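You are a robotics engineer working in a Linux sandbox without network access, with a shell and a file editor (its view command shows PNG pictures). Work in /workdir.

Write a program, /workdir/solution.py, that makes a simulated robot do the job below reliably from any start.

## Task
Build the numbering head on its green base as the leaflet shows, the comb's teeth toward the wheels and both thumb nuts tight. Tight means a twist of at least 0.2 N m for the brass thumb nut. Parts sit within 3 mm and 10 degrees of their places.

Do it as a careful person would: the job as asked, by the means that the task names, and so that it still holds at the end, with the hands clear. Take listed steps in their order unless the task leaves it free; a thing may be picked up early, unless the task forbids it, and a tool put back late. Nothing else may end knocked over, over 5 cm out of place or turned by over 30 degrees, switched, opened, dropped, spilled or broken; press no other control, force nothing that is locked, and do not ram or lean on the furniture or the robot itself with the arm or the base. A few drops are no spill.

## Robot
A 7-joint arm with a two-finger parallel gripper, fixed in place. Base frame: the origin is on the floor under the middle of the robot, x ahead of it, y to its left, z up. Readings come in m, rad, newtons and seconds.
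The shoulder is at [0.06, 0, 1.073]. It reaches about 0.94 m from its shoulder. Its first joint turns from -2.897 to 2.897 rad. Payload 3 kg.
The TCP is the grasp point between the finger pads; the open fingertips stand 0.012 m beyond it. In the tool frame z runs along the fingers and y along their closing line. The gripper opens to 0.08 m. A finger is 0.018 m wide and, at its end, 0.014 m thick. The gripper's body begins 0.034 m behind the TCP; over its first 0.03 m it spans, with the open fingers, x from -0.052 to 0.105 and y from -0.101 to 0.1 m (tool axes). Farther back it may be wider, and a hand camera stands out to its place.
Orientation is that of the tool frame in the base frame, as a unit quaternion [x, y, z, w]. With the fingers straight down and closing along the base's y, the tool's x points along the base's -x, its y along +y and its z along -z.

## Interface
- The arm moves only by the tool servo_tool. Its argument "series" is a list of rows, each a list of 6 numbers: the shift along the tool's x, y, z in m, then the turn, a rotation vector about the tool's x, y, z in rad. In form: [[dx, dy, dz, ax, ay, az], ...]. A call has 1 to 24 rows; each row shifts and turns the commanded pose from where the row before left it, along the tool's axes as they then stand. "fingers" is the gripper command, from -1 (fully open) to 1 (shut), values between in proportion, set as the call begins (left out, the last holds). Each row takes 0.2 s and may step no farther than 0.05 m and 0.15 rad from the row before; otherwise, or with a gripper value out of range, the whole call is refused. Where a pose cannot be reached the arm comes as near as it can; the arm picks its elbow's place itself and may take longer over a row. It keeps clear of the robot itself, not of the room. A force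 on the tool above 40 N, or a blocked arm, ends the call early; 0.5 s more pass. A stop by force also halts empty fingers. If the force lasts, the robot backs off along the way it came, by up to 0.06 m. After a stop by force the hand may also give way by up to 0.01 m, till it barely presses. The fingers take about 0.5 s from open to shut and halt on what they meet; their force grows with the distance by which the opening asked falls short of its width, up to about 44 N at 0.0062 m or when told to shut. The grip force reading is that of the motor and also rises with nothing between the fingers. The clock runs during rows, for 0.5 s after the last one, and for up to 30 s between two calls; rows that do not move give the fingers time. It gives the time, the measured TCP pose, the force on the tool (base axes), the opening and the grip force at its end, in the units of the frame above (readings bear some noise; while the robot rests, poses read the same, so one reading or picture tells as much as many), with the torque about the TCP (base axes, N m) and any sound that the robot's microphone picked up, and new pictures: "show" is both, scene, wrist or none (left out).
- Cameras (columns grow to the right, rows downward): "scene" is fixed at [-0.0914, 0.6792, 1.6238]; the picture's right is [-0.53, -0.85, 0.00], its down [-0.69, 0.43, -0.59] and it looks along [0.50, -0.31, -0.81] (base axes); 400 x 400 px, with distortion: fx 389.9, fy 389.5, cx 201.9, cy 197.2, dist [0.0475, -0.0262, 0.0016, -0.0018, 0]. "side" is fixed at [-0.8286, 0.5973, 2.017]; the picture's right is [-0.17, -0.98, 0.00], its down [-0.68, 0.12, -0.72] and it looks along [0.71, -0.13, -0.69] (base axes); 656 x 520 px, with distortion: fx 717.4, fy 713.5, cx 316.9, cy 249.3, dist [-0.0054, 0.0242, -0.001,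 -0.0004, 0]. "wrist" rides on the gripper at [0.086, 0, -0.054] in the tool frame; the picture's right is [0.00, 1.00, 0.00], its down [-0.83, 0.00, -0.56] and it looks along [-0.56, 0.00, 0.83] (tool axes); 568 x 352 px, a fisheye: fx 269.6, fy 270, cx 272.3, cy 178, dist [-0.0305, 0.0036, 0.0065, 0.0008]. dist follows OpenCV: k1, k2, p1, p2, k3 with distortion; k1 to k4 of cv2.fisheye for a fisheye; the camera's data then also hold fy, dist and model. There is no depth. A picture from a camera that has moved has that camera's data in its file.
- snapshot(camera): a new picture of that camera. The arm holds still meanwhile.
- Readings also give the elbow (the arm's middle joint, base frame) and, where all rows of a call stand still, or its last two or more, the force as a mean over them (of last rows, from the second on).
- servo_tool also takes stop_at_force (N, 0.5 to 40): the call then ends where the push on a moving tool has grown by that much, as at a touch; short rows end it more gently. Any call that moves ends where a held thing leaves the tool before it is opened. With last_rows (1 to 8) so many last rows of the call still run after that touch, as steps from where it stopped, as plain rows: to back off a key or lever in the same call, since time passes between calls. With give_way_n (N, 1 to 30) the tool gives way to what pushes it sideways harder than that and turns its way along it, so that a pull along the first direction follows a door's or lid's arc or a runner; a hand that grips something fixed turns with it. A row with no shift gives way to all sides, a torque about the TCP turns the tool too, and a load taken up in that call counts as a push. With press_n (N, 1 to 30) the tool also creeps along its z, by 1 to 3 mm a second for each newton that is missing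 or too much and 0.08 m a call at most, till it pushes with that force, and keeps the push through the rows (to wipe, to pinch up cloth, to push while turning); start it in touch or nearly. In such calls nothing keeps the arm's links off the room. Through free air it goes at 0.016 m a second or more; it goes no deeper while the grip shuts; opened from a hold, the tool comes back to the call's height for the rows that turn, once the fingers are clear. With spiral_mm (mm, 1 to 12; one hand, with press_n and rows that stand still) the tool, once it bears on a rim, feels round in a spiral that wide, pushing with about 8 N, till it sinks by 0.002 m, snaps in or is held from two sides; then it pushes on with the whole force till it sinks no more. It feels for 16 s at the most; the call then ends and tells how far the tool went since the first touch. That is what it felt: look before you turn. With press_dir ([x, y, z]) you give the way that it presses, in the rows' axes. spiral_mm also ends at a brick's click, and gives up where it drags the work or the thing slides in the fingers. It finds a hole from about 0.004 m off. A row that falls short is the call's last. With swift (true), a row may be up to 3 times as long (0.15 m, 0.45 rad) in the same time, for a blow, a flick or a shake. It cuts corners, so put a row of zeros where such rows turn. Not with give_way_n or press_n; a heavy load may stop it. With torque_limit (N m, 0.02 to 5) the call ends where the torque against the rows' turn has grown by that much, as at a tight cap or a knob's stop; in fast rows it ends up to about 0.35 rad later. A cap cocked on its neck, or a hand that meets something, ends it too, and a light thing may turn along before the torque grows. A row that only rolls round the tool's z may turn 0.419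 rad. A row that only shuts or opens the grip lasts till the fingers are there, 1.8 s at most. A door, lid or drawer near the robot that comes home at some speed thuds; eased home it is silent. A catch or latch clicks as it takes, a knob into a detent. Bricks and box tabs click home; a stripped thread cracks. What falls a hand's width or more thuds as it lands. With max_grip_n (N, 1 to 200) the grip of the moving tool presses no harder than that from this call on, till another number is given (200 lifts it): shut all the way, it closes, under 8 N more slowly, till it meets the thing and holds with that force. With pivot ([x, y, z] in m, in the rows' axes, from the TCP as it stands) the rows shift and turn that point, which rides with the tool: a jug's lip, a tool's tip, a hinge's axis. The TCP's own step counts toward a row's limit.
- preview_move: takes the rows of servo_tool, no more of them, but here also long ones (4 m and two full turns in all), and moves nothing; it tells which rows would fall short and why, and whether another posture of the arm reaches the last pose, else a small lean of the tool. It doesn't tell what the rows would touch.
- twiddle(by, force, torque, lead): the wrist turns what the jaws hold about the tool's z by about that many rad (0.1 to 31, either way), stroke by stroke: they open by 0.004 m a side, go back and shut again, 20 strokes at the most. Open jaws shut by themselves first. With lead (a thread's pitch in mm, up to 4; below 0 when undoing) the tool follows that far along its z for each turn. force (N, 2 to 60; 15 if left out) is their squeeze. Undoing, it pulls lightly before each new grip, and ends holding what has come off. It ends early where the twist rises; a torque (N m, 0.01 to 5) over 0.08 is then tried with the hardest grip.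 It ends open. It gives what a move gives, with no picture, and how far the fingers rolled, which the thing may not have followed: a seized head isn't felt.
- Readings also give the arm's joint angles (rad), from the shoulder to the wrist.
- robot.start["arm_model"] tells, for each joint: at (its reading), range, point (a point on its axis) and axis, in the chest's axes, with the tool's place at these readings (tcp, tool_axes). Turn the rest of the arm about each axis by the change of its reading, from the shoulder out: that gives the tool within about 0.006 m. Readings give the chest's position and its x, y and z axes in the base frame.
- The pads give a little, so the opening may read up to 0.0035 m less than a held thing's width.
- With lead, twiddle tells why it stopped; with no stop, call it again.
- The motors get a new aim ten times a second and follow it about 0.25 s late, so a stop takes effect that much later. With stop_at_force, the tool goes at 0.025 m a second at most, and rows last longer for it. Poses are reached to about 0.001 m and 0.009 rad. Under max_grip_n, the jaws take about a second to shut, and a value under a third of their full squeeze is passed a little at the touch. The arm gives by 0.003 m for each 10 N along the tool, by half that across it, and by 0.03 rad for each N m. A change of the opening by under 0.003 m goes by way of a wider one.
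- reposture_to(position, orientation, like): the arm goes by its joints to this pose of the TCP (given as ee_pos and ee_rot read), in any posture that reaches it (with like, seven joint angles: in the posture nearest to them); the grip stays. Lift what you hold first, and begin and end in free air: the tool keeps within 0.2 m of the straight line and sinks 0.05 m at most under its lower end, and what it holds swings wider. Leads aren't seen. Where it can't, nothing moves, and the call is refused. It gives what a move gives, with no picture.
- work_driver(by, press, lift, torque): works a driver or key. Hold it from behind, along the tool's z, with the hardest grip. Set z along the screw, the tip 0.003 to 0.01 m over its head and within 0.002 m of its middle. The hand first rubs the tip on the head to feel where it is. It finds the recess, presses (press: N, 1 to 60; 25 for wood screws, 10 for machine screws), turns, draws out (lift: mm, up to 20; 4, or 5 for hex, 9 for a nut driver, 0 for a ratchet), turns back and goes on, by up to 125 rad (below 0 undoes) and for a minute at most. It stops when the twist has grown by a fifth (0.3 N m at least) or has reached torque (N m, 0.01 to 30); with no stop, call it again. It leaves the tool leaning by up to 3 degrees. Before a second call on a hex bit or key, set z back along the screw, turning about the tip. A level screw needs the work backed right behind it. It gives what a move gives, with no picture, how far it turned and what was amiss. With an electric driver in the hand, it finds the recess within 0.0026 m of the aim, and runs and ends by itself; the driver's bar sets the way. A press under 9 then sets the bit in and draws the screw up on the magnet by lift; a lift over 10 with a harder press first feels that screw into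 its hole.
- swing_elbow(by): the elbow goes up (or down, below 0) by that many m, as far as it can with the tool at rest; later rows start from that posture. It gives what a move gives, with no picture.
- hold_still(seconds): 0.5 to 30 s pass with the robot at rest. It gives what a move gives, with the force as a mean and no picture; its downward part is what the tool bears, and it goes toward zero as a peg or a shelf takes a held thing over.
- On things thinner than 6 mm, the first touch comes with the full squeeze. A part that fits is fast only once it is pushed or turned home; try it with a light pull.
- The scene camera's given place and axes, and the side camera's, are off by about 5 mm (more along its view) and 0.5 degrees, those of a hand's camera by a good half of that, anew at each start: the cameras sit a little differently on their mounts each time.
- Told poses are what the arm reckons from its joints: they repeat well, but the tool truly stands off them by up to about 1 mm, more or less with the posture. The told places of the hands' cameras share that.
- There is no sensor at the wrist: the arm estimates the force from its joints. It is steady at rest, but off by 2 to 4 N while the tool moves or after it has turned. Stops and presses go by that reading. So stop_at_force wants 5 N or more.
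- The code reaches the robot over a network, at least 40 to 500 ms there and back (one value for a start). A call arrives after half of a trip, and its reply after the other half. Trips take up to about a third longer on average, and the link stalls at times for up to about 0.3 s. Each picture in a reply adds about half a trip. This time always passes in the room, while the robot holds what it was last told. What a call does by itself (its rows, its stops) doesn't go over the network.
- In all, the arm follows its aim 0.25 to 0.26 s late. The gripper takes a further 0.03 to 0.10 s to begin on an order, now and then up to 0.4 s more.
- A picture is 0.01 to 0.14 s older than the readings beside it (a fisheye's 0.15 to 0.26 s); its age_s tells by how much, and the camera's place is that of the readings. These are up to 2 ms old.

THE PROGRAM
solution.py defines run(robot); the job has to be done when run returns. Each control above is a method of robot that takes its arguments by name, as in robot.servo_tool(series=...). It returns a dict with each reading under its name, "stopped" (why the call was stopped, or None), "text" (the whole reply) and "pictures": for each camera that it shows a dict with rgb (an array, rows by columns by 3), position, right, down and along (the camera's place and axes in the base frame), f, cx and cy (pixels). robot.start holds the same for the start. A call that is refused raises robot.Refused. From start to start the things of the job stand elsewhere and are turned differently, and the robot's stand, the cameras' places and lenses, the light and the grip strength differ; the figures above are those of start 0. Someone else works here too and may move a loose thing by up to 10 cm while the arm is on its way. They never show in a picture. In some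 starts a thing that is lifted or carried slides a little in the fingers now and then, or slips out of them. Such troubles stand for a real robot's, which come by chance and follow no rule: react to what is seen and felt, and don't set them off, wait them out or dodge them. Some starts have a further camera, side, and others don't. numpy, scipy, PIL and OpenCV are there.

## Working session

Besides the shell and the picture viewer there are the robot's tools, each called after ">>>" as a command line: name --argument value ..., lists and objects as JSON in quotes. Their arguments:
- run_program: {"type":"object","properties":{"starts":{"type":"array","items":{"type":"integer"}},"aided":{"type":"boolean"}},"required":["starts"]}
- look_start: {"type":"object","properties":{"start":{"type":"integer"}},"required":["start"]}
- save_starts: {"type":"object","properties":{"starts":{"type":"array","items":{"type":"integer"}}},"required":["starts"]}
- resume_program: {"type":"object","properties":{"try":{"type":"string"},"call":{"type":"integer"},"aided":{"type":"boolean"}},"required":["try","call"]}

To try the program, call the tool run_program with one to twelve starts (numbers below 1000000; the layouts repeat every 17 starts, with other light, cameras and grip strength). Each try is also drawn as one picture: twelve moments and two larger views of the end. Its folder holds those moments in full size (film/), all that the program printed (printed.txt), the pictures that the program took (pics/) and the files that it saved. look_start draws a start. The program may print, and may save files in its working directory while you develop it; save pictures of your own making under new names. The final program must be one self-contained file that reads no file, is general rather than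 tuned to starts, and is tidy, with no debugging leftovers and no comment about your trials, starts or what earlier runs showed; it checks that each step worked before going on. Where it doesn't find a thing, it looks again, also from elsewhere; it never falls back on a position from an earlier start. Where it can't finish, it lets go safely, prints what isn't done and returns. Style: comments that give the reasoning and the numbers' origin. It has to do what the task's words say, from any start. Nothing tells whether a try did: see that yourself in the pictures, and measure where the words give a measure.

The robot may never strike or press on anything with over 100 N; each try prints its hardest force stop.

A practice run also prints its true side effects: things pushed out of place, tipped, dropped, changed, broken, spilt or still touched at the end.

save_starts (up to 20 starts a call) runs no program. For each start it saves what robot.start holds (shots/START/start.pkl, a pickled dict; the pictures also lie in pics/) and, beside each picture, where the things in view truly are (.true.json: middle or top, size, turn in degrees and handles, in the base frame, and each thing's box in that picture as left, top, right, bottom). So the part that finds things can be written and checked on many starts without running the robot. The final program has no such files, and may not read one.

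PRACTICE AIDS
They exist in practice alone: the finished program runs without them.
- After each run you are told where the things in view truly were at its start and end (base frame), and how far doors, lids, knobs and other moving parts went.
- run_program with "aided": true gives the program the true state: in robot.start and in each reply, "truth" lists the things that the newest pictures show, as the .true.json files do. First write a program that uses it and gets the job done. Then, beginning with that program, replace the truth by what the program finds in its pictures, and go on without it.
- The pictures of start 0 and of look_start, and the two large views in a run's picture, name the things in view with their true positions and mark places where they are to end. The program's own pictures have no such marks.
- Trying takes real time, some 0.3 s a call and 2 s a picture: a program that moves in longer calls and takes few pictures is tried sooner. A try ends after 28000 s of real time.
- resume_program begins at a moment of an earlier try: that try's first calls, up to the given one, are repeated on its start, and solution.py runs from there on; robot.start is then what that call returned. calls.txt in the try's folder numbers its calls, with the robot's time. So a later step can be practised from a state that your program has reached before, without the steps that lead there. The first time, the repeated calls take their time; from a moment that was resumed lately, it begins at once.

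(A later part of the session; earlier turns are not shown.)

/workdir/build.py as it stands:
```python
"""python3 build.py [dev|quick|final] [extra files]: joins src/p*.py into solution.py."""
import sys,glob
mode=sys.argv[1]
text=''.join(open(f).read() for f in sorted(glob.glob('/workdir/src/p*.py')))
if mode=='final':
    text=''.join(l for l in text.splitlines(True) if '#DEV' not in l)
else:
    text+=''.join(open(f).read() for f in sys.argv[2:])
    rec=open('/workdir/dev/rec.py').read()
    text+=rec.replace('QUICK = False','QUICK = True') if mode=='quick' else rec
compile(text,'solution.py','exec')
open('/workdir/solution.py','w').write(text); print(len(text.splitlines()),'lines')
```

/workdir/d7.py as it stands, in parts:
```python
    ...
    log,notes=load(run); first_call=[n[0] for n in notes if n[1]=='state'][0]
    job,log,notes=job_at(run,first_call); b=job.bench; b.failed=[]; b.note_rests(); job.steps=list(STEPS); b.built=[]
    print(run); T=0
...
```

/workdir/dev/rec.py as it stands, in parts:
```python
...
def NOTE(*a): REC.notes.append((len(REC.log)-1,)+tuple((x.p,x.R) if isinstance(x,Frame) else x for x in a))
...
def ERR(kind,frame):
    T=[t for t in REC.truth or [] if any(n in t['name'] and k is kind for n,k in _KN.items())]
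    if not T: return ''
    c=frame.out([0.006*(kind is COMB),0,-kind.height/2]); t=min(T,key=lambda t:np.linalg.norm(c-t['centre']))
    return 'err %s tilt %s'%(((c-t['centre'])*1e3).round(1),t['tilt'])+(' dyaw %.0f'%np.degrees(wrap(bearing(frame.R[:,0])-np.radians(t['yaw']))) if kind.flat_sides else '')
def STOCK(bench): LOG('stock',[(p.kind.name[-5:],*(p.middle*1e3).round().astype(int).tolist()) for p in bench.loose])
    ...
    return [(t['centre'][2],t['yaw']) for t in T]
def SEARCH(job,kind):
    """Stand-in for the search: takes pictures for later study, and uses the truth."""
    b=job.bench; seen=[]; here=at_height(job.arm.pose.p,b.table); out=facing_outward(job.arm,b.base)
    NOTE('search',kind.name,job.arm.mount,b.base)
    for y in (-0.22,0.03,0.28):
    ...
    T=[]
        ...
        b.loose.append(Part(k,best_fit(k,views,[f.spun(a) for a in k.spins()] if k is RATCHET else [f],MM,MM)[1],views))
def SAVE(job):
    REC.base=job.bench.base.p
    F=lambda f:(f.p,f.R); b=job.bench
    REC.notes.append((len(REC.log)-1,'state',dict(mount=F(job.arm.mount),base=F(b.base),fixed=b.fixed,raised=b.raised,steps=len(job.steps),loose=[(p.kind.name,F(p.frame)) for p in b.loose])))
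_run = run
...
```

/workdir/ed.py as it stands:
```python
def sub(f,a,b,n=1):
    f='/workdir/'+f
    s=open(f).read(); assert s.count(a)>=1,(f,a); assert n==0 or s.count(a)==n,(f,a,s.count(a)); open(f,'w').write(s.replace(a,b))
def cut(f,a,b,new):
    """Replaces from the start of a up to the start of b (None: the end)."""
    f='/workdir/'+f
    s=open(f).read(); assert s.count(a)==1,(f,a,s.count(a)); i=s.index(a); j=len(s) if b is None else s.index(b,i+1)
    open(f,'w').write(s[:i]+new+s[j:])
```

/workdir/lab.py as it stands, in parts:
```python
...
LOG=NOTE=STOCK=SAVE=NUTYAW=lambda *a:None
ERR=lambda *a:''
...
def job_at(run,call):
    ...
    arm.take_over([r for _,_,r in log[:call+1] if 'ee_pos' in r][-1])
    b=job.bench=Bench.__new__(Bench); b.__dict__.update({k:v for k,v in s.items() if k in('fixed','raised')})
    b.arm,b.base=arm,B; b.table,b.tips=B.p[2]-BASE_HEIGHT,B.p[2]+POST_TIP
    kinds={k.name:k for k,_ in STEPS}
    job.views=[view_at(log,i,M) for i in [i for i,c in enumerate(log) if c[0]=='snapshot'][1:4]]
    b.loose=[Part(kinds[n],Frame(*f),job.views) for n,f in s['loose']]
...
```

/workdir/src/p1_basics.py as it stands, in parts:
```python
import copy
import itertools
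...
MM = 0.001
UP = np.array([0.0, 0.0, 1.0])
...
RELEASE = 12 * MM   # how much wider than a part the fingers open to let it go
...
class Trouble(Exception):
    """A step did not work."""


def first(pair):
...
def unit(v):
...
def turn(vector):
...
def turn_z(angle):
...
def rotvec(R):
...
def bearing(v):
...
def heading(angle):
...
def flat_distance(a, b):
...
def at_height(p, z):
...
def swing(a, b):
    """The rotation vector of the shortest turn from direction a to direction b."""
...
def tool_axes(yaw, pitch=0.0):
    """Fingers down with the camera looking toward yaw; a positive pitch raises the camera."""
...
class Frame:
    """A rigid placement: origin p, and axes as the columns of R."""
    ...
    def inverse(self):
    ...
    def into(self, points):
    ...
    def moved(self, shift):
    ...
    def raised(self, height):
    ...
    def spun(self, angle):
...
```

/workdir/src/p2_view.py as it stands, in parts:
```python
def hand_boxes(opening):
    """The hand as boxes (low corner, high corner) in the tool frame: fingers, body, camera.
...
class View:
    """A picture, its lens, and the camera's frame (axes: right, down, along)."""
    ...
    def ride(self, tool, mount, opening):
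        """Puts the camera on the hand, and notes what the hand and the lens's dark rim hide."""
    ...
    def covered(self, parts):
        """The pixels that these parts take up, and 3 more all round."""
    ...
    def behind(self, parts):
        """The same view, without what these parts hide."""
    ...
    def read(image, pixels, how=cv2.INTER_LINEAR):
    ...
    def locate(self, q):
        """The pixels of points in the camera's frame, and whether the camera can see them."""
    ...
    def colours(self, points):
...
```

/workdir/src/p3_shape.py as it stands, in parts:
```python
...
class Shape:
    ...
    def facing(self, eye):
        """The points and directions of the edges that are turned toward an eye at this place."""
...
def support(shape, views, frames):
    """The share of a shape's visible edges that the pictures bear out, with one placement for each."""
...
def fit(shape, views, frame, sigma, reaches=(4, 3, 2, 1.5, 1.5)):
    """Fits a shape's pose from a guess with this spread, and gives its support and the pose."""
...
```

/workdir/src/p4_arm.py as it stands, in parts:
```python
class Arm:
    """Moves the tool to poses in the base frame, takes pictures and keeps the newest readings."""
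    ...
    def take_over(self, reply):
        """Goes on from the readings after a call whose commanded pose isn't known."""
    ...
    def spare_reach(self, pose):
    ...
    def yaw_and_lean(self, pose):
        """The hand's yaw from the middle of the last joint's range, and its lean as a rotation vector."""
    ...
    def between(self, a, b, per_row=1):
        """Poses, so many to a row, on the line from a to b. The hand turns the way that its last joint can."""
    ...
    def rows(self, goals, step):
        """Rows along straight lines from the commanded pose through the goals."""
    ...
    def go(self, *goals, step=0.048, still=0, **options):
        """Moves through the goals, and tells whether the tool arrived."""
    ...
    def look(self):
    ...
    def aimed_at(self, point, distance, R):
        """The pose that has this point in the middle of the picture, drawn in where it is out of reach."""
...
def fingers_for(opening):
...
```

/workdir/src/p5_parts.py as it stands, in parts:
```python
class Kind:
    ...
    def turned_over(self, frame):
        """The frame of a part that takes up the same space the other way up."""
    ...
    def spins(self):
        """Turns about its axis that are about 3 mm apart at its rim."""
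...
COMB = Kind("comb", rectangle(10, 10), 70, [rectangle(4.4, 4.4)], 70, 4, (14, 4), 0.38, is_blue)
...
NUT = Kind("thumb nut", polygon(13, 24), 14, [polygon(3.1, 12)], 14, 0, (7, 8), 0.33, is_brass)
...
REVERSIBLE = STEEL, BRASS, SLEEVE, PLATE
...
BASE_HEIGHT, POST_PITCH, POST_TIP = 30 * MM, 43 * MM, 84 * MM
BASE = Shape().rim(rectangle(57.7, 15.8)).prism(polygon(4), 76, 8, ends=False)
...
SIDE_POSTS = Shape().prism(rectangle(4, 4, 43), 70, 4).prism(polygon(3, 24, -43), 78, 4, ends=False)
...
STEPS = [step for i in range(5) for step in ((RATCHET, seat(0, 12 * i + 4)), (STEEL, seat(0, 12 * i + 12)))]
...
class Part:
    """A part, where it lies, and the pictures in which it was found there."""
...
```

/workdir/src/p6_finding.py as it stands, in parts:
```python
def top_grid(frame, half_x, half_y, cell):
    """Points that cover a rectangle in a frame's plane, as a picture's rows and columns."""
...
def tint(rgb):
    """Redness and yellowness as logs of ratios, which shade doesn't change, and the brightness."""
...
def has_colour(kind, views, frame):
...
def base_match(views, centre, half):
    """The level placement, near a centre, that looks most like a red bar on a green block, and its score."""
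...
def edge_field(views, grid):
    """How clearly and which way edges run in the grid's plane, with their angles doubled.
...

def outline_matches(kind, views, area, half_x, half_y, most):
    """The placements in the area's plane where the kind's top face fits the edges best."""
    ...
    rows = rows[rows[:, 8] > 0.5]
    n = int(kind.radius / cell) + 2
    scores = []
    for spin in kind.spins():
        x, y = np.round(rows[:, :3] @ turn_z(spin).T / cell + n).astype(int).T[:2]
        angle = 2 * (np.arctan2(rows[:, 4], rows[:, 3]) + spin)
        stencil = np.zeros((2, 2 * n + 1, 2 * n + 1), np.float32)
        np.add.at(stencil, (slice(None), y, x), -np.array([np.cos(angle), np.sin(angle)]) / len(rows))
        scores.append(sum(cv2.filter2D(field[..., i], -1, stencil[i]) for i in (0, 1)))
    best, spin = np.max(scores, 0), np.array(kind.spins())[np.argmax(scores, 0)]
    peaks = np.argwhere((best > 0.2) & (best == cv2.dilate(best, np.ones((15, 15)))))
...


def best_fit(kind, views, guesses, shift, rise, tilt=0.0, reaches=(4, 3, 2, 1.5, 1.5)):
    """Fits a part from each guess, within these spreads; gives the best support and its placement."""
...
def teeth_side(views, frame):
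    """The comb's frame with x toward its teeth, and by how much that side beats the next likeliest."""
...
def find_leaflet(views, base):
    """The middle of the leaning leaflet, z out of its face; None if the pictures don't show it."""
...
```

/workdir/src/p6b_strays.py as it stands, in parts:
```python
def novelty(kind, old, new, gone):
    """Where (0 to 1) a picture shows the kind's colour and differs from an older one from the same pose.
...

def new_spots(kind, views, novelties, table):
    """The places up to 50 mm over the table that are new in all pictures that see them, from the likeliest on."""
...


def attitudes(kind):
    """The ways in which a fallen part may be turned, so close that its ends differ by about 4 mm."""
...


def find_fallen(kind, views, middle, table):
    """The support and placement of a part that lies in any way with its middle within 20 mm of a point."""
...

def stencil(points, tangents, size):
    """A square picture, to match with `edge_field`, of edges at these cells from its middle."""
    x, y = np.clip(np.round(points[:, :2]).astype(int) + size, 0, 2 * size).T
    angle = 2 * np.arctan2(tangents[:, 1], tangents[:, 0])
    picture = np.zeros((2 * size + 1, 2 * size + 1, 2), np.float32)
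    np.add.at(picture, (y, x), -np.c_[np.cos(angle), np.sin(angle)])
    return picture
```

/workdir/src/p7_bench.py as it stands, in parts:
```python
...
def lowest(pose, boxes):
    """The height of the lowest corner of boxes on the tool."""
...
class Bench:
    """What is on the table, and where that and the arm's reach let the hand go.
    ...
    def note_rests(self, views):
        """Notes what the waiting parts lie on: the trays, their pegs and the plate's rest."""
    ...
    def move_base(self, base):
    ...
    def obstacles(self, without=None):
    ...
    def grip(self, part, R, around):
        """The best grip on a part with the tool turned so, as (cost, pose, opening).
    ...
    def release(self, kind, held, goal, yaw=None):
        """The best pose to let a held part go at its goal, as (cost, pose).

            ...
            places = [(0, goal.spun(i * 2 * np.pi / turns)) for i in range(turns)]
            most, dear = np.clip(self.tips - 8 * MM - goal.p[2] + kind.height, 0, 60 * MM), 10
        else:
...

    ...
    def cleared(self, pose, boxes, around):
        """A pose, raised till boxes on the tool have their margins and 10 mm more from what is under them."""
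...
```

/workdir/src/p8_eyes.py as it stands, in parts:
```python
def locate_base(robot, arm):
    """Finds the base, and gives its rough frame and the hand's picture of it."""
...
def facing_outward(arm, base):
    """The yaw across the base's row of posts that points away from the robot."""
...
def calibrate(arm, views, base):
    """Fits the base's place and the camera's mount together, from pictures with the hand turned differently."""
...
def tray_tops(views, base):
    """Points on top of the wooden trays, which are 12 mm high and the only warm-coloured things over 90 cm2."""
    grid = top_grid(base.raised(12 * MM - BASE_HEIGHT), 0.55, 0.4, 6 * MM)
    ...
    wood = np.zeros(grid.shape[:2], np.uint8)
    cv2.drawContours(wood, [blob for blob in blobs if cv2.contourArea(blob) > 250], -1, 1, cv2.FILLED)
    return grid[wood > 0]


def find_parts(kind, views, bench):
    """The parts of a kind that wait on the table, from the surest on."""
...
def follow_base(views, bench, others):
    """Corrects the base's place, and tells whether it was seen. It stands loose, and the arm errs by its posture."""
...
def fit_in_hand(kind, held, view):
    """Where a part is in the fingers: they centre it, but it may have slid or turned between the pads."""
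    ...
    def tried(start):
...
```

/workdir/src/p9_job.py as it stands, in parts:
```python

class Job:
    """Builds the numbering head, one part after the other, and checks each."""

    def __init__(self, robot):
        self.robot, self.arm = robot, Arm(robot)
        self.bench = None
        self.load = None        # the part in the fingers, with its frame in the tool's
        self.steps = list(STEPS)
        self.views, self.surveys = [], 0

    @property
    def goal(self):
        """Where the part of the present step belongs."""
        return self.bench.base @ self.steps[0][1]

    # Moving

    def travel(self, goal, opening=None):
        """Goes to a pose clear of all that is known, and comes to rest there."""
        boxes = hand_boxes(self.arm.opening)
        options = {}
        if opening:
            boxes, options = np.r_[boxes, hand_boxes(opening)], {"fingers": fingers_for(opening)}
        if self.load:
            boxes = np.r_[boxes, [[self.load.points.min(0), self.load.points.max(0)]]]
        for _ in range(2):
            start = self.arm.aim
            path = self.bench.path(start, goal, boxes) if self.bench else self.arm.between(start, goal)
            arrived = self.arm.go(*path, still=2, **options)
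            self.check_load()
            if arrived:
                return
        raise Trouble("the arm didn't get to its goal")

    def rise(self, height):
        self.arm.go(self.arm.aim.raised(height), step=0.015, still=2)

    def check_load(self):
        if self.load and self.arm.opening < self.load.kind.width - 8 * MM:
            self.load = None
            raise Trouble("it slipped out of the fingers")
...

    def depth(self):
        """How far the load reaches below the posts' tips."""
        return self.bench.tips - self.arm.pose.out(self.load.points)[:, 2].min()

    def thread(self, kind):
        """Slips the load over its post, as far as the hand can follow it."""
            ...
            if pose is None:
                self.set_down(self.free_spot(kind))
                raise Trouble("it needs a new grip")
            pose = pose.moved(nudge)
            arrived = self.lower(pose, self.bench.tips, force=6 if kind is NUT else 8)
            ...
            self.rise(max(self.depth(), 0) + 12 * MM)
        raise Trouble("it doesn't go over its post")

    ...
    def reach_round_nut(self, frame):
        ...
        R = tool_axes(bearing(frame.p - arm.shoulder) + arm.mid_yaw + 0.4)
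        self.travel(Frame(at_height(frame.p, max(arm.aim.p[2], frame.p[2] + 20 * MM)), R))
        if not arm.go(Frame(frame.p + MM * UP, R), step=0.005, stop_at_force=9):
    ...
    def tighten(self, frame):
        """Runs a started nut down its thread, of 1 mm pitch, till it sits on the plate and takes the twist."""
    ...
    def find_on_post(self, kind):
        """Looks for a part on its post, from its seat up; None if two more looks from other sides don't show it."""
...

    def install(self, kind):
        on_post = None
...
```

```bash
cd /workdir && python3 - <<'E'
from ed import *
sub('src/p8_eyes.py','[blob for blob in blobs if cv2.contourArea(blob) > 250]','[cv2.convexHull(blob) for blob in blobs if cv2.contourArea(blob) > 200]')
sub('src/p8_eyes.py','over 90 cm2','over 70 cm2')
cut('src/p9_job.py','class Job:','    def depth(self):','''class Job:
    """Builds the numbering head, one part after the other, and checks each."""

    def __init__(self, robot):
        self.robot, self.arm = robot, Arm(robot)
        self.bench = None
        self.load = None        # the part in the fingers, with its frame in the tool's
        self.steps = list(STEPS)
        self.overviews = 0
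        self.first_views, self.first_parts = [], []     # the table as it was found
        self.empty_spots = []   # where the present search has looked in vain

    @property
    def goal(self):
        """Where the part of the present step belongs."""
        return self.bench.base @ self.steps[0][1]

    # Moving

    def boxes(self, opening):
        """The room that the hand and its load take up, while the fingers go to an opening."""
        held = [[[self.load.points.min(0), self.load.points.max(0)]]] if self.load else [hand_boxes(opening)]
        return np.concatenate([hand_boxes(self.arm.opening)] + held)

    def travel(self, goal, opening=0.08):
        """Goes to a pose clear of all that is known, and comes to rest there. Empty fingers take on that opening."""
        options = {} if self.load else {"fingers": fingers_for(opening)}
        for _ in range(2):
            if self.bench:
                path = self.bench.path(self.arm.aim, goal, self.boxes(opening), bool(self.load))
            else:
                path = self.arm.between(self.arm.aim, goal)
            arrived = self.arm.go(*path, still=2, **options)
            self.check_load()
            if arrived:
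                return
        raise Trouble("the arm didn't get to its goal")

    def rise(self, height):
        self.arm.go(self.arm.aim.raised(height), step=0.015, still=2)

    def check_load(self):
        if self.load and self.arm.opening < self.load.kind.width - 8 * MM:
            self.load = None
            raise Trouble("it slipped out of the fingers")

    def look_from(self, pose):
        self.travel(self.bench.cleared(pose, self.boxes(0.08), self.bench.obstacles()) if self.bench else pose)
        return self.arm.look()

    def look_at(self, point, distance, yaw, pitch):
        return self.look_from(self.arm.aimed_at(point, distance, tool_axes(yaw, pitch)))

    # Getting to know the table

    def overview(self, base):
        """Three pictures from along the table; each time from other places, in case a thing was hidden."""
        out = facing_outward(self.arm, base)
        ahead, twist, pitch = ((0, 0, 0.35), (0.07, 0.5, 0.2), (-0.05, -0.5, 0.2))[self.overviews % 3]
        self.overviews += 1
        table = Frame(base.p - BASE_HEIGHT * UP, turn_z(out))
        return [self.look_at(table.out([ahead, y, 0]), 0.36, out + twist * np.sign(y), pitch) for y in (-0.22, 0.03, 0.28)]

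    def study_table(self):
        """Finds the base, the leaflet and the parts, and calibrates the hand's camera on the base."""
        arm = self.arm
        base, high = locate_base(self.robot, arm)
        self.first_views = self.overview(base)
        wide, close = [high] + self.first_views, []
        # Its height shows only now, from pictures that are far apart.
        _, base = max((base_match(wide, base.p + rise * UP, 0.16) for rise in np.arange(-8, 9) * 0.01), key=first)
        _, base = fit(BASE, wide, base, [0.01, 0.01, 0.01, 0, 0, 0.1], (12, 8, 4, 3, 2))
        out = facing_outward(arm, base)
        for turned, pitch, distance in ((-1.4, 0, 0.19), (0, 0.45, 0.24), (0, -0.25, 0.21), (1.4, 0, 0.19), (2.4, 0.1, 0.2)):
            close.append(self.look_at(base.p + 0.03 * UP, distance, out + turned, pitch))
        base = calibrate(arm, wide + close, base)
        LOG('calibrated', base.p * 1e3, arm.mount.p * 1e3, np.array([support(BASE, [v], [base]) for v in wide + close]))  #DEV
        if support(BASE, close, [base] * len(close)) < 0.4:
            raise Trouble("the base doesn't look as it should")
        base = max((base, base.spun(np.pi)), key=lambda frame: support(SIDE_POSTS, close, [frame] * len(close)))
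        leaflet = find_leaflet(wide + close, base)
        while leaflet is None and self.overviews < 3:
            wide += self.overview(base)
            leaflet = find_leaflet(wide + close, base)
        if leaflet is None:
            raise Trouble("the leaflet, which the hand has to keep clear of, wasn't found")
        LOG('leaflet', base.into(leaflet.p), leaflet.R[:, 2])  #DEV
        self.bench = Bench(arm, base, leaflet)
        self.take_stock(self.first_views)
        if len(self.bench.loose) < len(STEPS):
            self.take_stock(self.overview(base))
        self.first_parts = [Part(part.kind, part.frame) for part in self.bench.loose]
        self.bench.note_rests(self.first_views)

    def take_stock(self, views):
        """Adds the parts that are still needed and wait in their usual way to those known."""
        bench, needed = self.bench, [kind for kind, _ in self.steps]
        for kind in dict.fromkeys(needed):
            known = [part for part in bench.loose if part.kind is kind]
            if len(known) < needed.count(kind):
                found = [new for new in find_parts(kind, views, bench)
                         if all(flat_distance(old.middle, new.middle) > 0.02 for old in bench.loose)]
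                found = found[:needed.count(kind) - len(known)]
                bench.loose += sorted(found, key=lambda part: flat_distance(part.middle, self.arm.shoulder))
        STOCK(bench)  #DEV

    def find_base_again(self, views):
        """Follows the base in overview pictures, also where it has been moved a long way."""
        bench, before = self.bench, self.bench.base
        if not follow_base(views, bench, []):
            _, base = base_match(views, before.p, 0.2)
            bench.move_base(base.spun(np.pi * (base.R[:, 0] @ before.R[:, 0] < 0)))
            if not follow_base(views, bench, []):
                bench.move_base(before)

    # Looking for what has fallen or been moved

    def inspect(self, kind, point):
        """Looks at a point from three sides, and tells whether it found a new part of this kind there."""
        bench, out = self.bench, bearing(point - self.arm.shoulder)
        views = [self.look_at(point, 0.2, out + turned, 0.15).behind(bench.built) for turned in (-1.2, 0.8, 2.8)]
        score, frame = find_fallen(kind, views, point, bench)
        part = Part(kind, teeth_side(views, frame)[0] if kind is COMB else frame, views)
        LOG('  inspect', kind.name, bench.base.into(point) * 1e3, 'sup %.2f' % score, has_colour(kind, views, frame), 'tilt %.0f' % np.degrees(np.arccos(part.frame.R[2, 2])), ERR(kind, part.frame), 'call', len(REC.log) - 1)  #DEV
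        NOTE('inspect', kind.name, part.frame, point, self.arm.mount)  #DEV
        if score < kind.least or not has_colour(kind, views, frame):
            return False
        # It comes first, as it may lie on another part or in the way.
        bench.loose.insert(0, part)
        return True

    def search(self, kind):
        """Takes the first overview again, and looks closely where something new has the colour of this kind."""
        bench = self.bench
        views = [self.look_from(old.tool) for old in self.first_views]
        self.find_base_again(views)
        gone = [old for old in self.first_parts if all(flat_distance(old.middle, part.middle) > 0.01 for part in bench.loose)]
        NOTE('search', kind.name, [(p.kind.name, p.frame.p, p.frame.R) for p in gone], [(p.kind.name, p.frame.p, p.frame.R) for p in bench.built + bench.loose])  #DEV
        spots = new_spots(kind, views, [novelty(kind, old, new, gone) for old, new in zip(self.first_views, views)], bench)
        spots = [spot for spot in spots if all(flat_distance(spot, empty) > 0.015 for empty in self.empty_spots)]
        for spot in spots[:3]:
            if self.inspect(kind, spot):
                self.empty_spots = []
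                return
            self.empty_spots.append(spot)

    # Fetching a part

    def candidates(self, kind):
        """The known parts of a kind; looks around where none is known."""
        for attempt in range(5):
            parts = [part for part in self.bench.loose if part.kind is kind]
            if parts:
                return parts
            if attempt in (0, 2):
                self.take_stock(self.overview(self.bench.base))
            elif attempt in (1, 3):
                self.search(kind)
        raise Lost(f"no {kind.name} is to be seen on the table")

    def fetch(self, kind):
        """Takes a part so that it can go to its goal. Where no single grip does that, it goes by way of a free
        spot: upright if it can, else on its side, half way to that, or at least as it lies."""
        for _ in range(5):
            parts = self.candidates(kind)
            if any(self.pick(part, self.goal) for part in parts):
                return
            place = self.free_spot()
            for tilt, part in itertools.product((0, np.pi / 2, np.pi), parts):
                spot = Frame(place, turn([0, tilt, 0]))
                if tilt < np.arccos(part.frame.R[2, 2]) + 0.8 and self.pick(part, spot):
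                    self.set_down(spot)
                    break
            else:
                break
        raise Trouble("no grip on it is within reach and clear of other things")

    def plan(self, part, goal):
        """Plans a grip; a part that is the same either way up is tried with its other end for the top, too."""
        plan = self.bench.plan(part, goal)
        if plan is None and part.kind in REVERSIBLE and part.frame.R[2, 2] < 0.5:
            part.frame = part.kind.turned_over(part.frame)
            plan = self.bench.plan(part, goal)
        return plan

    def pick(self, part, goal):
        """Looks at a part closely, grips and lifts it. False if there is no way to, from where it lies."""
        arm, kind = self.arm, part.kind
        for _ in range(3):
            plan = self.plan(part, goal)
            if plan is None:
                return False
            pose, opening = plan
            self.bench.failed.append(pose)
            self.travel(pose.raised(part.points[:, 2].max() + 18 * MM - lowest(pose, hand_boxes(opening))), opening)
            self.bench.failed.pop()
            before = part.frame
            self.look_closely(part)
            change = before.inverse() @ part.frame
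            if np.linalg.norm(change.p) < 4 * MM and np.linalg.norm(rotvec(change.R)) < 0.2:
                break
        else:
            raise Trouble("it doesn't stay where it was seen")
        self.bench.loose.remove(part)
        self.bench.failed.append(pose)
        self.take_hold(part, part.frame @ before.inverse() @ pose)
        self.bench.failed.pop()
        arm.go(arm.aim.raised(15 * MM), step=0.008)
        self.check_load()
        return True

    def look_closely(self, part):
        """Corrects a part's place from a near picture; forgets the part if it is no longer there."""
        view = self.arm.look().behind(self.bench.built)
        score, frame = best_fit(part.kind, [view], [part.frame], 4 * MM, 0.7 * MM, reaches=(10, 5, 3, 2, 1.5))
        LOG(' hover', part.kind.name, 'sup %.2f' % score, (frame.p - part.frame.p) * 1e3, ERR(part.kind, frame))  #DEV
        NOTE('hover', part.kind.name, frame, self.arm.mount)  #DEV
        if score < part.kind.least:
            self.bench.loose.remove(part)
            raise Trouble("it is no longer where it was")
        part.frame, part.views = frame, part.views + [view]
        if part.kind is COMB:
            part.frame, margin = teeth_side(part.views, frame)
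            LOG('  teeth margin %.2f' % margin)  #DEV

    def take_hold(self, part, pose):
        """Lowers the open fingers to a grip and shuts them."""
        arm, kind = self.arm, part.kind
        pinch = part.frame.out([0, 0, -kind.pinch[0]])
        # Where the fingertips hardly get down a thin rim, they go on till they are at what it lies on.
        if not kind.tall and lowest(pose, hand_boxes(0)) > pinch[2] - 2 * MM:
            pose = pose.raised(-1.2 * MM)
        LOG(' pick', kind.name, 'yaw %.2f pitch %.2f roll %.2f spare %.0f' % (arm.yaw_and_lean(pose)[0], np.arcsin(pose.R[2, 0]), pose.R[2, 1], arm.spare_reach(pose) * 1e3), 'open', arm.opening, 'pinch', pose.into(pinch) * 1e3, 'call', len(REC.log) - 1)  #DEV
        arm.go(Frame(at_height(pose.p, arm.aim.p[2] - 5 * MM), pose.R), pose, step=0.005, stop_at_force=9)
        if np.linalg.norm(arm.pose.p - pose.p) > 3 * MM:
            raise Trouble("the fingers met something on the way down")
        arm.grip(0)
        if not kind.width - 6 * MM < arm.opening < kind.width + 3 * MM:
            raise Trouble("the fingers didn't close on it")
        held = arm.pose.inverse() @ part.frame
        self.load = Part(kind, held.moved([0, -arm.pose.into(pinch)[1], 0]))

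    def free_spot(self):
        """A point on the bare table, well within reach and as far from everything as can be."""
        bench = self.bench
        grid = top_grid(Frame(at_height(bench.base.p, bench.table)), 0.3, 0.3, 0.01)
        samples = [view.colours(grid) for view in self.first_views]
        bare = np.any([seen for _, seen in samples], 0)
        for rgb, seen in samples:
            shade = np.dstack(tint(rgb)[:2])
            bare &= ~seen | (np.linalg.norm(shade - np.median(shade[seen], 0), axis=2) < 0.15)
        spots = grid[cv2.erode(np.uint8(bare), np.ones((9, 9))) > 0]
        spots = [spot for spot in spots if 0.38 < flat_distance(spot, self.arm.shoulder) < 0.7]
        if not spots:
            raise Trouble("there is no free spot on the table")
        things = bench.obstacles()[::3]
        # Things over 40 mm high get in the way of the hand's body, and so count from 70 mm farther.
        extra = 0.07 * (things[:, 2] > bench.table + 0.04)
        return max(spots, key=lambda p: min((np.linalg.norm(things[:, :2] - p[:2], axis=1) - extra).min(), 0.07)
                   - 0.05 * flat_distance(p, bench.base.p))

    # Putting it down

    def load_bottom(self, pose):
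        return pose.out(self.load.points)[:, 2].min()

    def bring(self, spot=None):
        """Takes the load to just over its post, or over a spot, and looks how it is held now.

        Gives the pose at which to let it go; None if, as it is held, there is none."""
        arm, bench, load = self.arm, self.bench, self.load
        top = bench.table + 10 * MM if spot else bench.tips
        for _ in range(4):
            goal = spot or self.goal
            _, pose = bench.release(load.kind, load.frame, goal, 2.2 if load.kind is NUT and not spot else None)
            if pose is None:
                return None
            self.travel(pose.raised(top + 14 * MM - self.load_bottom(pose)))
            view = arm.look()
            score, held = fit_in_hand(load.kind, load.frame, view)
            LOG(' hand sup %.2f' % score, (held.p - load.frame.p) * 1e3, np.degrees(rotvec(held.R @ load.frame.R.T)), ERR(load.kind, arm.pose @ held), 'op', arm.opening)  #DEV
            NOTE('hand', load.kind.name, arm.pose @ held, arm.mount, arm.pose @ load.frame)  #DEV
            if score < 0.2:
                return pose if spot else None
            if not spot and not follow_base([view], bench, [Part(load.kind, arm.pose @ held)]):
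                self.find_base_again([view.behind([Part(load.kind, view.tool @ held)]) for view in self.overview(bench.base)])
                continue
            better = (spot or self.goal) @ goal.inverse() @ pose @ load.frame @ held.inverse()
            change, load.frame = pose.inverse() @ better, held
            if np.linalg.norm(change.p) < 3 * MM and np.hypot(*rotvec(change.R)[:2]) < 0.06:
                return better
        return pose if spot else None

    def lower(self, pose, top, force=8):
        """Lines the load up just over a height, and lowers it to a pose till it meets something."""
        self.arm.go(pose.raised(max(top + 5 * MM - self.load_bottom(pose), 0)), step=0.01, still=1)
        arrived = self.arm.go(pose, step=0.005, stop_at_force=force)
        self.check_load()
        return arrived

    def let_go(self, kind):
        """Opens the fingers and lifts them over the posts' tips."""
        arm = self.arm
        arm.grip(kind.width + RELEASE)
        self.load = None
        self.rise(max(self.bench.tips + 20 * MM - lowest(arm.aim, hand_boxes(arm.opening)), 25 * MM))

    def set_down(self, spot):
        """Leaves the load on the table, to take a new grip on it, and looks how it has come to rest."""
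        kind = self.load.kind
        pose = self.bring(spot) or self.bring(Frame(spot.p, (self.arm.pose @ self.load.frame).R))
        if pose is None:
            raise Trouble("it can't be set down as it is held")
        self.lower(pose.raised(-MM), self.bench.table, force=6)
        middle = self.arm.pose.out(self.load.middle)
        LOG(' set down', kind.name, 'tilt %.0f' % np.degrees(np.arccos((self.arm.pose @ self.load.frame).R[2, 2])), 'low %.1f' % ((self.load_bottom(self.arm.pose) - self.bench.table) * 1e3), 'pitch %.2f' % np.arcsin(self.arm.pose.R[2, 0]), self.arm.now["stopped"])  #DEV
        self.let_go(kind)
        if not self.inspect(kind, middle):
            raise Trouble("it didn't stay where it was set down")

''')
sub('src/p9_job.py','self.bench.tips - self.arm.pose.out(self.load.points)[:, 2].min()','self.bench.tips - self.load_bottom(self.arm.pose)')
sub('src/p9_job.py','''                self.set_down(self.free_spot(kind))
                raise Trouble("it needs a new grip")
''','''                break
''')
sub('src/p9_job.py','''        raise Trouble("it doesn't go over its post")''','''        self.set_down(Frame(self.free_spot()))
        raise Trouble("it doesn't go over its post as it was held")''')
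sub('src/p9_job.py','''frame.p[2] + 20 * MM)), R))''','''frame.p[2] + 20 * MM)), R), NUT.width + RELEASE)''')
cut('src/p9_job.py','    def install(self, kind):',None,'''    def recover(self, kind):
        """Frees the hand after a trouble, and finds out where the part is; gives its frame if it is on its post."""
        arm, bench = self.arm, self.bench
        if not self.load:
            arm.grip(max(arm.opening, kind.width + RELEASE))
        self.rise(30 * MM)
        self.check_load()
        known = sum(part.kind is kind for part in bench.loose)
        if self.load or known >= sum(needed is kind for needed, _ in self.steps):
            return None
        on_post = self.find_on_post(kind) if flat_distance(arm.pose.p, self.goal.p) < 0.06 else None
        if on_post is None:
            self.search(kind)
        return on_post

    def install(self, kind):
        """Does one step, and takes it up again from where the part is when something goes wrong."""
        on_post, troubled = None, False
        self.bench.failed, self.empty_spots = [], []
        for _ in range(8):
            try:
                if troubled:
                    on_post = self.recover(kind)
                troubled = False
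                if on_post is None:
                    if not self.load:
                        self.fetch(kind)
                    self.thread(kind)
                    self.let_go(kind)
                    on_post = self.find_on_post(kind)
                if on_post is None:
                    raise Trouble("it isn't on its post")
                if kind is NUT:
                    return self.tighten(on_post)
                if on_post.p[2] - self.goal.p[2] < 2.5 * MM:
                    return
                print(f"{kind.name}: it has stuck above its seat")
                self.bench.loose.insert(0, Part(kind, on_post))
                on_post = None
            except Trouble as trouble:
                print(f"{kind.name}: {trouble}")
                LOG('TROUBLE', kind.name, trouble, 'call', len(REC.log) - 1, self.arm.now.get('sound'))  #DEV
                troubled = True
        raise Lost(f"the {kind.name} can't be fitted")

    def build(self):
        if self.bench is None:
            self.study_table()
        while self.steps:
            kind = self.steps[0][0]
            LOG('STEP', 17 - len(self.steps), kind.name, 'call', len(REC.log) - 1)  #DEV
            SAVE(self)  #DEV
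            self.install(kind)
            self.bench.built.append(Part(kind, self.goal))
            self.steps.pop(0)

    def withdraw(self):
        """Puts down what is still held, right where it is if need be, and lifts the hand clear."""
        if self.load:
            with contextlib.suppress(Trouble):
                self.set_down(Frame(self.free_spot()))
        if self.load:
            self.arm.go(self.arm.aim.raised(self.bench.table - self.load_bottom(self.arm.aim)), step=0.003, stop_at_force=6)
            self.let_go(self.load.kind)
        self.rise(0.08)


def run(robot):
    job = Job(robot)
    try:
        job.build()
        print("The numbering head is built and both thumb nuts are tight.")
    except (Trouble, Lost) as trouble:
        print(f"Stopped: {trouble}. Not fitted: {', '.join(kind.name for kind, _ in job.steps)}.")
    job.withdraw()
''')
sub('src/p1_basics.py','import copy','import contextlib\nimport copy')
sub('src/p1_basics.py','''    """A step did not work."""
''','''    """Something did not work, and is worth another attempt."""


class Lost(Exception):
    """The job can't go on."""
''')
cut('src/p6b_strays.py','def new_spots','def attitudes','''def new_spots(kind, views, novelties, bench):
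    """The places within reach, up to 50 mm over the table, that are new in all pictures that see them.

    The likeliest comes first. Where known parts show, a picture tells nothing."""
    cell, shown, count = 4 * MM, 1, 0
    grid = np.array([top_grid(bench.base.raised(height * MM - BASE_HEIGHT), 0.6, 0.4, cell) for height in range(3, 50, 6)])
    for view, new in zip(views, novelties):
        pixels, seen = view.locate(view.eye.into(grid))
        seen &= view.read(view.covered(bench.built + bench.loose), pixels, cv2.INTER_NEAREST) == 0
        shown, count = shown * np.where(seen, 0.1 + 0.9 * view.read(new, pixels), 1), count + seen
    shown = np.float32((shown ** (1 / np.maximum(count, 1)) - 0.1) * np.minimum(count / 2, 1))
    spread = 0.6 * max(kind.radius, kind.height / 2) / cell
    scores = np.array([cv2.GaussianBlur(layer, (0, 0), spread) for layer in shown])
    best = scores.max(0)
    peaks = np.argwhere((best > 0.05) & (best == cv2.dilate(best, np.ones((11, 11)))))
    spots = [grid[scores[:, i, j].argmax(), i, j] for i, j in sorted(peaks, key=lambda at: -best[tuple(at)])]
    LOG('  spots', np.sort(best[tuple(peaks.T)])[::-1][:6])  #DEV
    return [spot for spot in spots if 0.25 < flat_distance(spot, bench.arm.shoulder) < 0.9]


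''')
cut('src/p6b_strays.py','def find_fallen',None,'''def find_fallen(kind, views, point, bench):
    """The support and placement of a part, not yet known, that lies in any way with its middle near a point."""
    cell, reach = 2 * MM, 10
    size = int(np.hypot(kind.radius, kind.height / 2) / cell) + 4
    shifts = cell * np.array([shift for shift in itertools.product(range(-reach, reach + 1), repeat=3) if np.linalg.norm(shift) < reach])
    for part in bench.built + bench.loose:
        shifts = shifts[np.linalg.norm(point + shifts - part.middle, axis=1) > 4 * MM]
    # Each picture is mapped on a screen through that point, where a shifted part's outline only shifts.
    screens = [Frame(point, turn(swing(UP, unit(view.eye.p - point)))) for view in views]
    half = (size + reach + 0.01) * cell
    fields = [edge_field([view], top_grid(screen, half, half, cell)) for view, screen in zip(views, screens)]
    cells = [tuple(np.round(screen.into(point + shifts) / cell + reach).astype(int).T[1::-1]) for screen in screens]
    guesses = []
    for R in attitudes(kind):
        frame = Frame(point + R[:, 2] * kind.height / 2, R)
        above_table = frame.out(kind.body)[:, 2].min() + shifts[:, 2] > bench.table - 4 * MM
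        if above_table.any():
            scores, count = 0, 0
            for view, screen, field, at in zip(views, screens, fields, cells):
                points, tangents = kind.shape.facing(frame.into(view.eye.p))
                q = screen.into(frame.out(points))
                q = q / (1 - q[:, 2:] / np.linalg.norm(view.eye.p - point))
                scores = scores + cv2.matchTemplate(field, stencil(q / cell, tangents @ R.T @ screen.R, size), cv2.TM_CCORR)[at]
                count += len(points)
            scores = above_table * scores / count
            guesses.append((scores.max(), frame.moved(shifts[scores.argmax()])))
    guesses = [frame for _, frame in sorted(guesses, key=first, reverse=True)[:16]]
    score, frame = best_fit(kind, views, guesses, 3 * MM, 3 * MM, 0.12, (3, 3, 2, 1.5, 1.5))
    if any(np.linalg.norm(Part(kind, frame).middle - part.middle) < 3 * MM for part in bench.built + bench.loose):
        score = 0
    # A round part's frame is turned so that a level grip is among those tried.
    return score, frame if kind.repeats else frame.spun(bearing(frame.R[2]))
''')
sub('src/p6_finding.py','''def outline_matches(''','''def stencil(points, tangents, size):
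    """A square picture, to match with `edge_field`, of edges at so many cells from its middle."""
    x, y = np.clip(np.round(points[:, :2]).astype(int) + size, 0, 2 * size).T
    angle = 2 * np.arctan2(tangents[:, 1], tangents[:, 0])
    picture = np.zeros((2 * size + 1, 2 * size + 1, 2), np.float32)
    np.add.at(picture, (y, x), -np.c_[np.cos(angle), np.sin(angle)])
    return picture


def outline_matches(''')
cut('src/p6_finding.py','    n = int(kind.radius / cell) + 2','    best, spin =','''    scores = []
    for spin in kind.spins():
        outline = stencil(rows[:, :3] @ turn_z(spin).T / cell, rows[:, 3:6] @ turn_z(spin).T, int(kind.radius / cell) + 2)
        scores.append(sum(cv2.filter2D(field[..., i], -1, outline[..., i]) for i in (0, 1)) / len(rows))
''')
# dev tools
cut('dev/rec.py','def SEARCH','def SAVE','')
sub('dev/rec.py',"fixed=b.fixed,raised=b.raised,","fixed=b.fixed,first=[(p.kind.name,F(p.frame)) for p in job.first_parts],")
sub('dev/rec.py',"c=frame.out([0.006*(kind is COMB),0,-kind.height/2])","c=frame.out([0.006*(kind is COMB),0,-kind.height/2])")
sub('lab.py',"if k in('fixed','raised')})","if k in('fixed',)}); b.failed=[]")
sub('lab.py',"job.views=[view_at","job.first_views=job.views=[view_at")
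sub('d7.py',"b.note_rests()","b.note_rests(job.views)")
E
cat > dev/resume.py <<'E'


def restore(robot, run, call):
    """A Job as it stood at the start of the step that holds this call of an earlier try."""
    log, notes = _pickle.load(open(f'/workdir/runs/{run}/log.pkl', 'rb'))
    s = [n for n in notes if n[1] == 'state' and n[0] <= call][-1][2]
    live, robot.start = robot.start, log[0][2]
    job = Job(robot)
    robot.log[0] = log[0]
    arm = job.arm
    arm.mount = Frame(*s['mount'])
    arm.take_over(live if 'ee_pos' in live else [r for _, _, r in log[:call + 1] if 'ee_pos' in r][-1])
    b = job.bench = Bench.__new__(Bench)
    b.arm, b.base, b.fixed, b.failed = arm, Frame(*s['base']), s['fixed'], []
    b.table, b.tips = b.base.p[2] - BASE_HEIGHT, b.base.p[2] + POST_TIP
    kinds = {k.name: k for k, _ in STEPS}
    idx = [i for i, c in enumerate(log) if c[0] == 'snapshot'][1:4]
    job.first_views = [View(log[i][2]['pictures']['wrist']).ride(Frame(log[i-1][2]['ee_pos'], Rotation.from_quat(log[i-1][2]['ee_rot']).as_matrix()), arm.mount, 0.08) for i in idx]
    b.loose = [Part(kinds[n], Frame(*f), job.first_views) for n, f in s['loose']]
    job.first_parts = [Part(kinds[n], Frame(*f)) for n, f in s['first']]
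    job.overviews = 1
    job.steps = STEPS[16 - s['steps']:]
    b.built = [Part(k, b.base @ p) for k, p in STEPS[:16 - s['steps']]]
    return job
E
python3 d7.py 015_start102 017_start118 | grep -v -e ratchet -e wheel; python3 build.py dev
```

```text
015_start102
   12 sleeve yaw -0.8 pitch 0.00 roll 0.00 room 3.3 slack 20 pinch [0 4] | yaw -1.8 lean 0.00 drop 0 0.2s
   13 comb yaw 1.4 pitch 0.52 roll 0.00 room 1.7 slack 20 pinch [-4 12] | yaw -0.9 lean 0.52 drop 18 0.3s
   14 p plate yaw 0.9 pitch 0.00 roll -0.08 room 0.6 slack 20 pinch [0 6] | yaw 0.8 lean 0.08 drop 6 0.4s
   15 umb nut yaw -0.7 pitch 0.00 roll 0.00 room 1.3 slack 20 pinch [0 9] | yaw -0.7 lean 0.00 drop 0 0.0s
   16 umb nut yaw -0.4 pitch 0.00 roll 0.00 room 1.4 slack 20 pinch [0 9] | yaw -0.9 lean 0.00 drop 0 0.1s
   T 6.1
017_start118
   12 sleeve yaw -0.7 pitch 0.00 roll 0.00 room 3.3 slack 20 pinch [0 4] | yaw -1.8 lean 0.00 drop 0 0.0s
   13 comb yaw 0.7 pitch 0.00 roll 0.00 room 3.3 slack 20 pinch [0 4] | yaw -2.5 lean 0.00 drop 0 0.0s
   14 p plate yaw -1.9 pitch 0.00 roll 0.08 room 0.5 slack 20 pinch [0 6] | yaw 0.8 lean 0.08 drop 6 0.5s
   15 umb nut yaw -0.7 pitch 0.00 roll 0.00 room 1.2 slack 20 pinch [0 8] | yaw -0.7 lean 0.00 drop 0 0.0s
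   16 umb nut yaw -0.8 pitch 0.00 roll 0.00 room 1.0 slack 20 pinch [0 8] | yaw -0.9 lean 0.00 drop 0 0.0s
   T 4.8
1658 lines
```

```bash
cd /workdir && python3 - <<'E'
from ed import *
sub('src/p7_bench.py','self.tips - 8 * MM - goal.p[2] + kind.height','self.tips - 6 * MM - goal.p[2] + kind.height')
E
cat > dev/t9.py <<'E'


# Test of the recovery: a short job in which the fingers let each part go once, somewhere on its way.
_travel, _install = Job.travel, Job.install
def _inj_travel(self, goal, opening=0.08):
    arm, b = self.arm, self.bench
    if self.load and getattr(self, 'slips', 0) and flat_distance(goal.p, self.goal.p) < 0.06:
        self.slips -= 1; kind = self.load.kind
        path = [arm.aim] + b.path(arm.aim, goal, self.boxes(opening), True)
        s = np.r_[0, np.cumsum([np.linalg.norm(p.p - q.p) + 1e-6 for p, q in zip(path, path[1:])])]
        at = self.rng.uniform(0.1, 0.95) * s[-1]; k = np.searchsorted(s, at); w = (at - s[k - 1]) / (s[k] - s[k - 1])
        here = Frame(path[k - 1].p * (1 - w) + path[k].p * w, path[k].R if k > 1 else path[0].R)
        arm.go(*path[1:k], here)
        if kind.tall:
            arm.go(Frame(here.p + 0.005 * UP, turn(0.2 * heading(self.rng.uniform(0, 7))) @ here.R))
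        LOG('INJECT at', b.base.into(arm.pose.out(self.load.middle)) * 1e3, 'bottom %.0f' % ((self.load_bottom(arm.pose) - b.table) * 1e3), 'share %.2f' % (at / s[-1]))
        arm.go(arm.aim, *path[k:k + 3], fingers=fingers_for(kind.width + 8 * MM))
        arm.grip(0)
        self.check_load()
    _travel(self, goal, opening)
def _inj_install(self, kind):
    self.slips = 1
    if not hasattr(self, 'rng'): self.rng = np.random.default_rng(int(self.bench.base.p[0] * 1e6))
    _install(self, kind)
Job.travel, Job.install = _inj_travel, _inj_install
_study = Job.study_table
def _short_study(self):
    _study(self)
    self.steps = [STEPS[i] for i in (0, 1, 2, 11, 12, 13, 14)]
    self.spare = list(self.bench.loose)
Job.study_table = _short_study
def _recover(self, kind, _r=Job.recover):
    steps = self.steps
    left = sum(p.kind is kind for p in self.first_parts) - sum(p.kind is kind for p in self.bench.built)
    self.steps = [steps[0]] * left
    try: return _r(self, kind)
    finally: self.steps = steps
Job.recover = _recover
E
python3 d7.py 015_start102 017_start118 | grep plate; python3 build.py quick dev/t9.py
```

```text
   14 p plate yaw 0.9 pitch 0.00 roll -0.16 room 1.0 slack 20 pinch [0 6] | yaw 0.8 lean 0.16 drop 8 0.3s
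   14 p plate yaw -1.9 pitch 0.00 roll 0.16 room 1.0 slack 20 pinch [0 6] | yaw 0.8 lean 0.16 drop 8 0.3s
1696 lines
```

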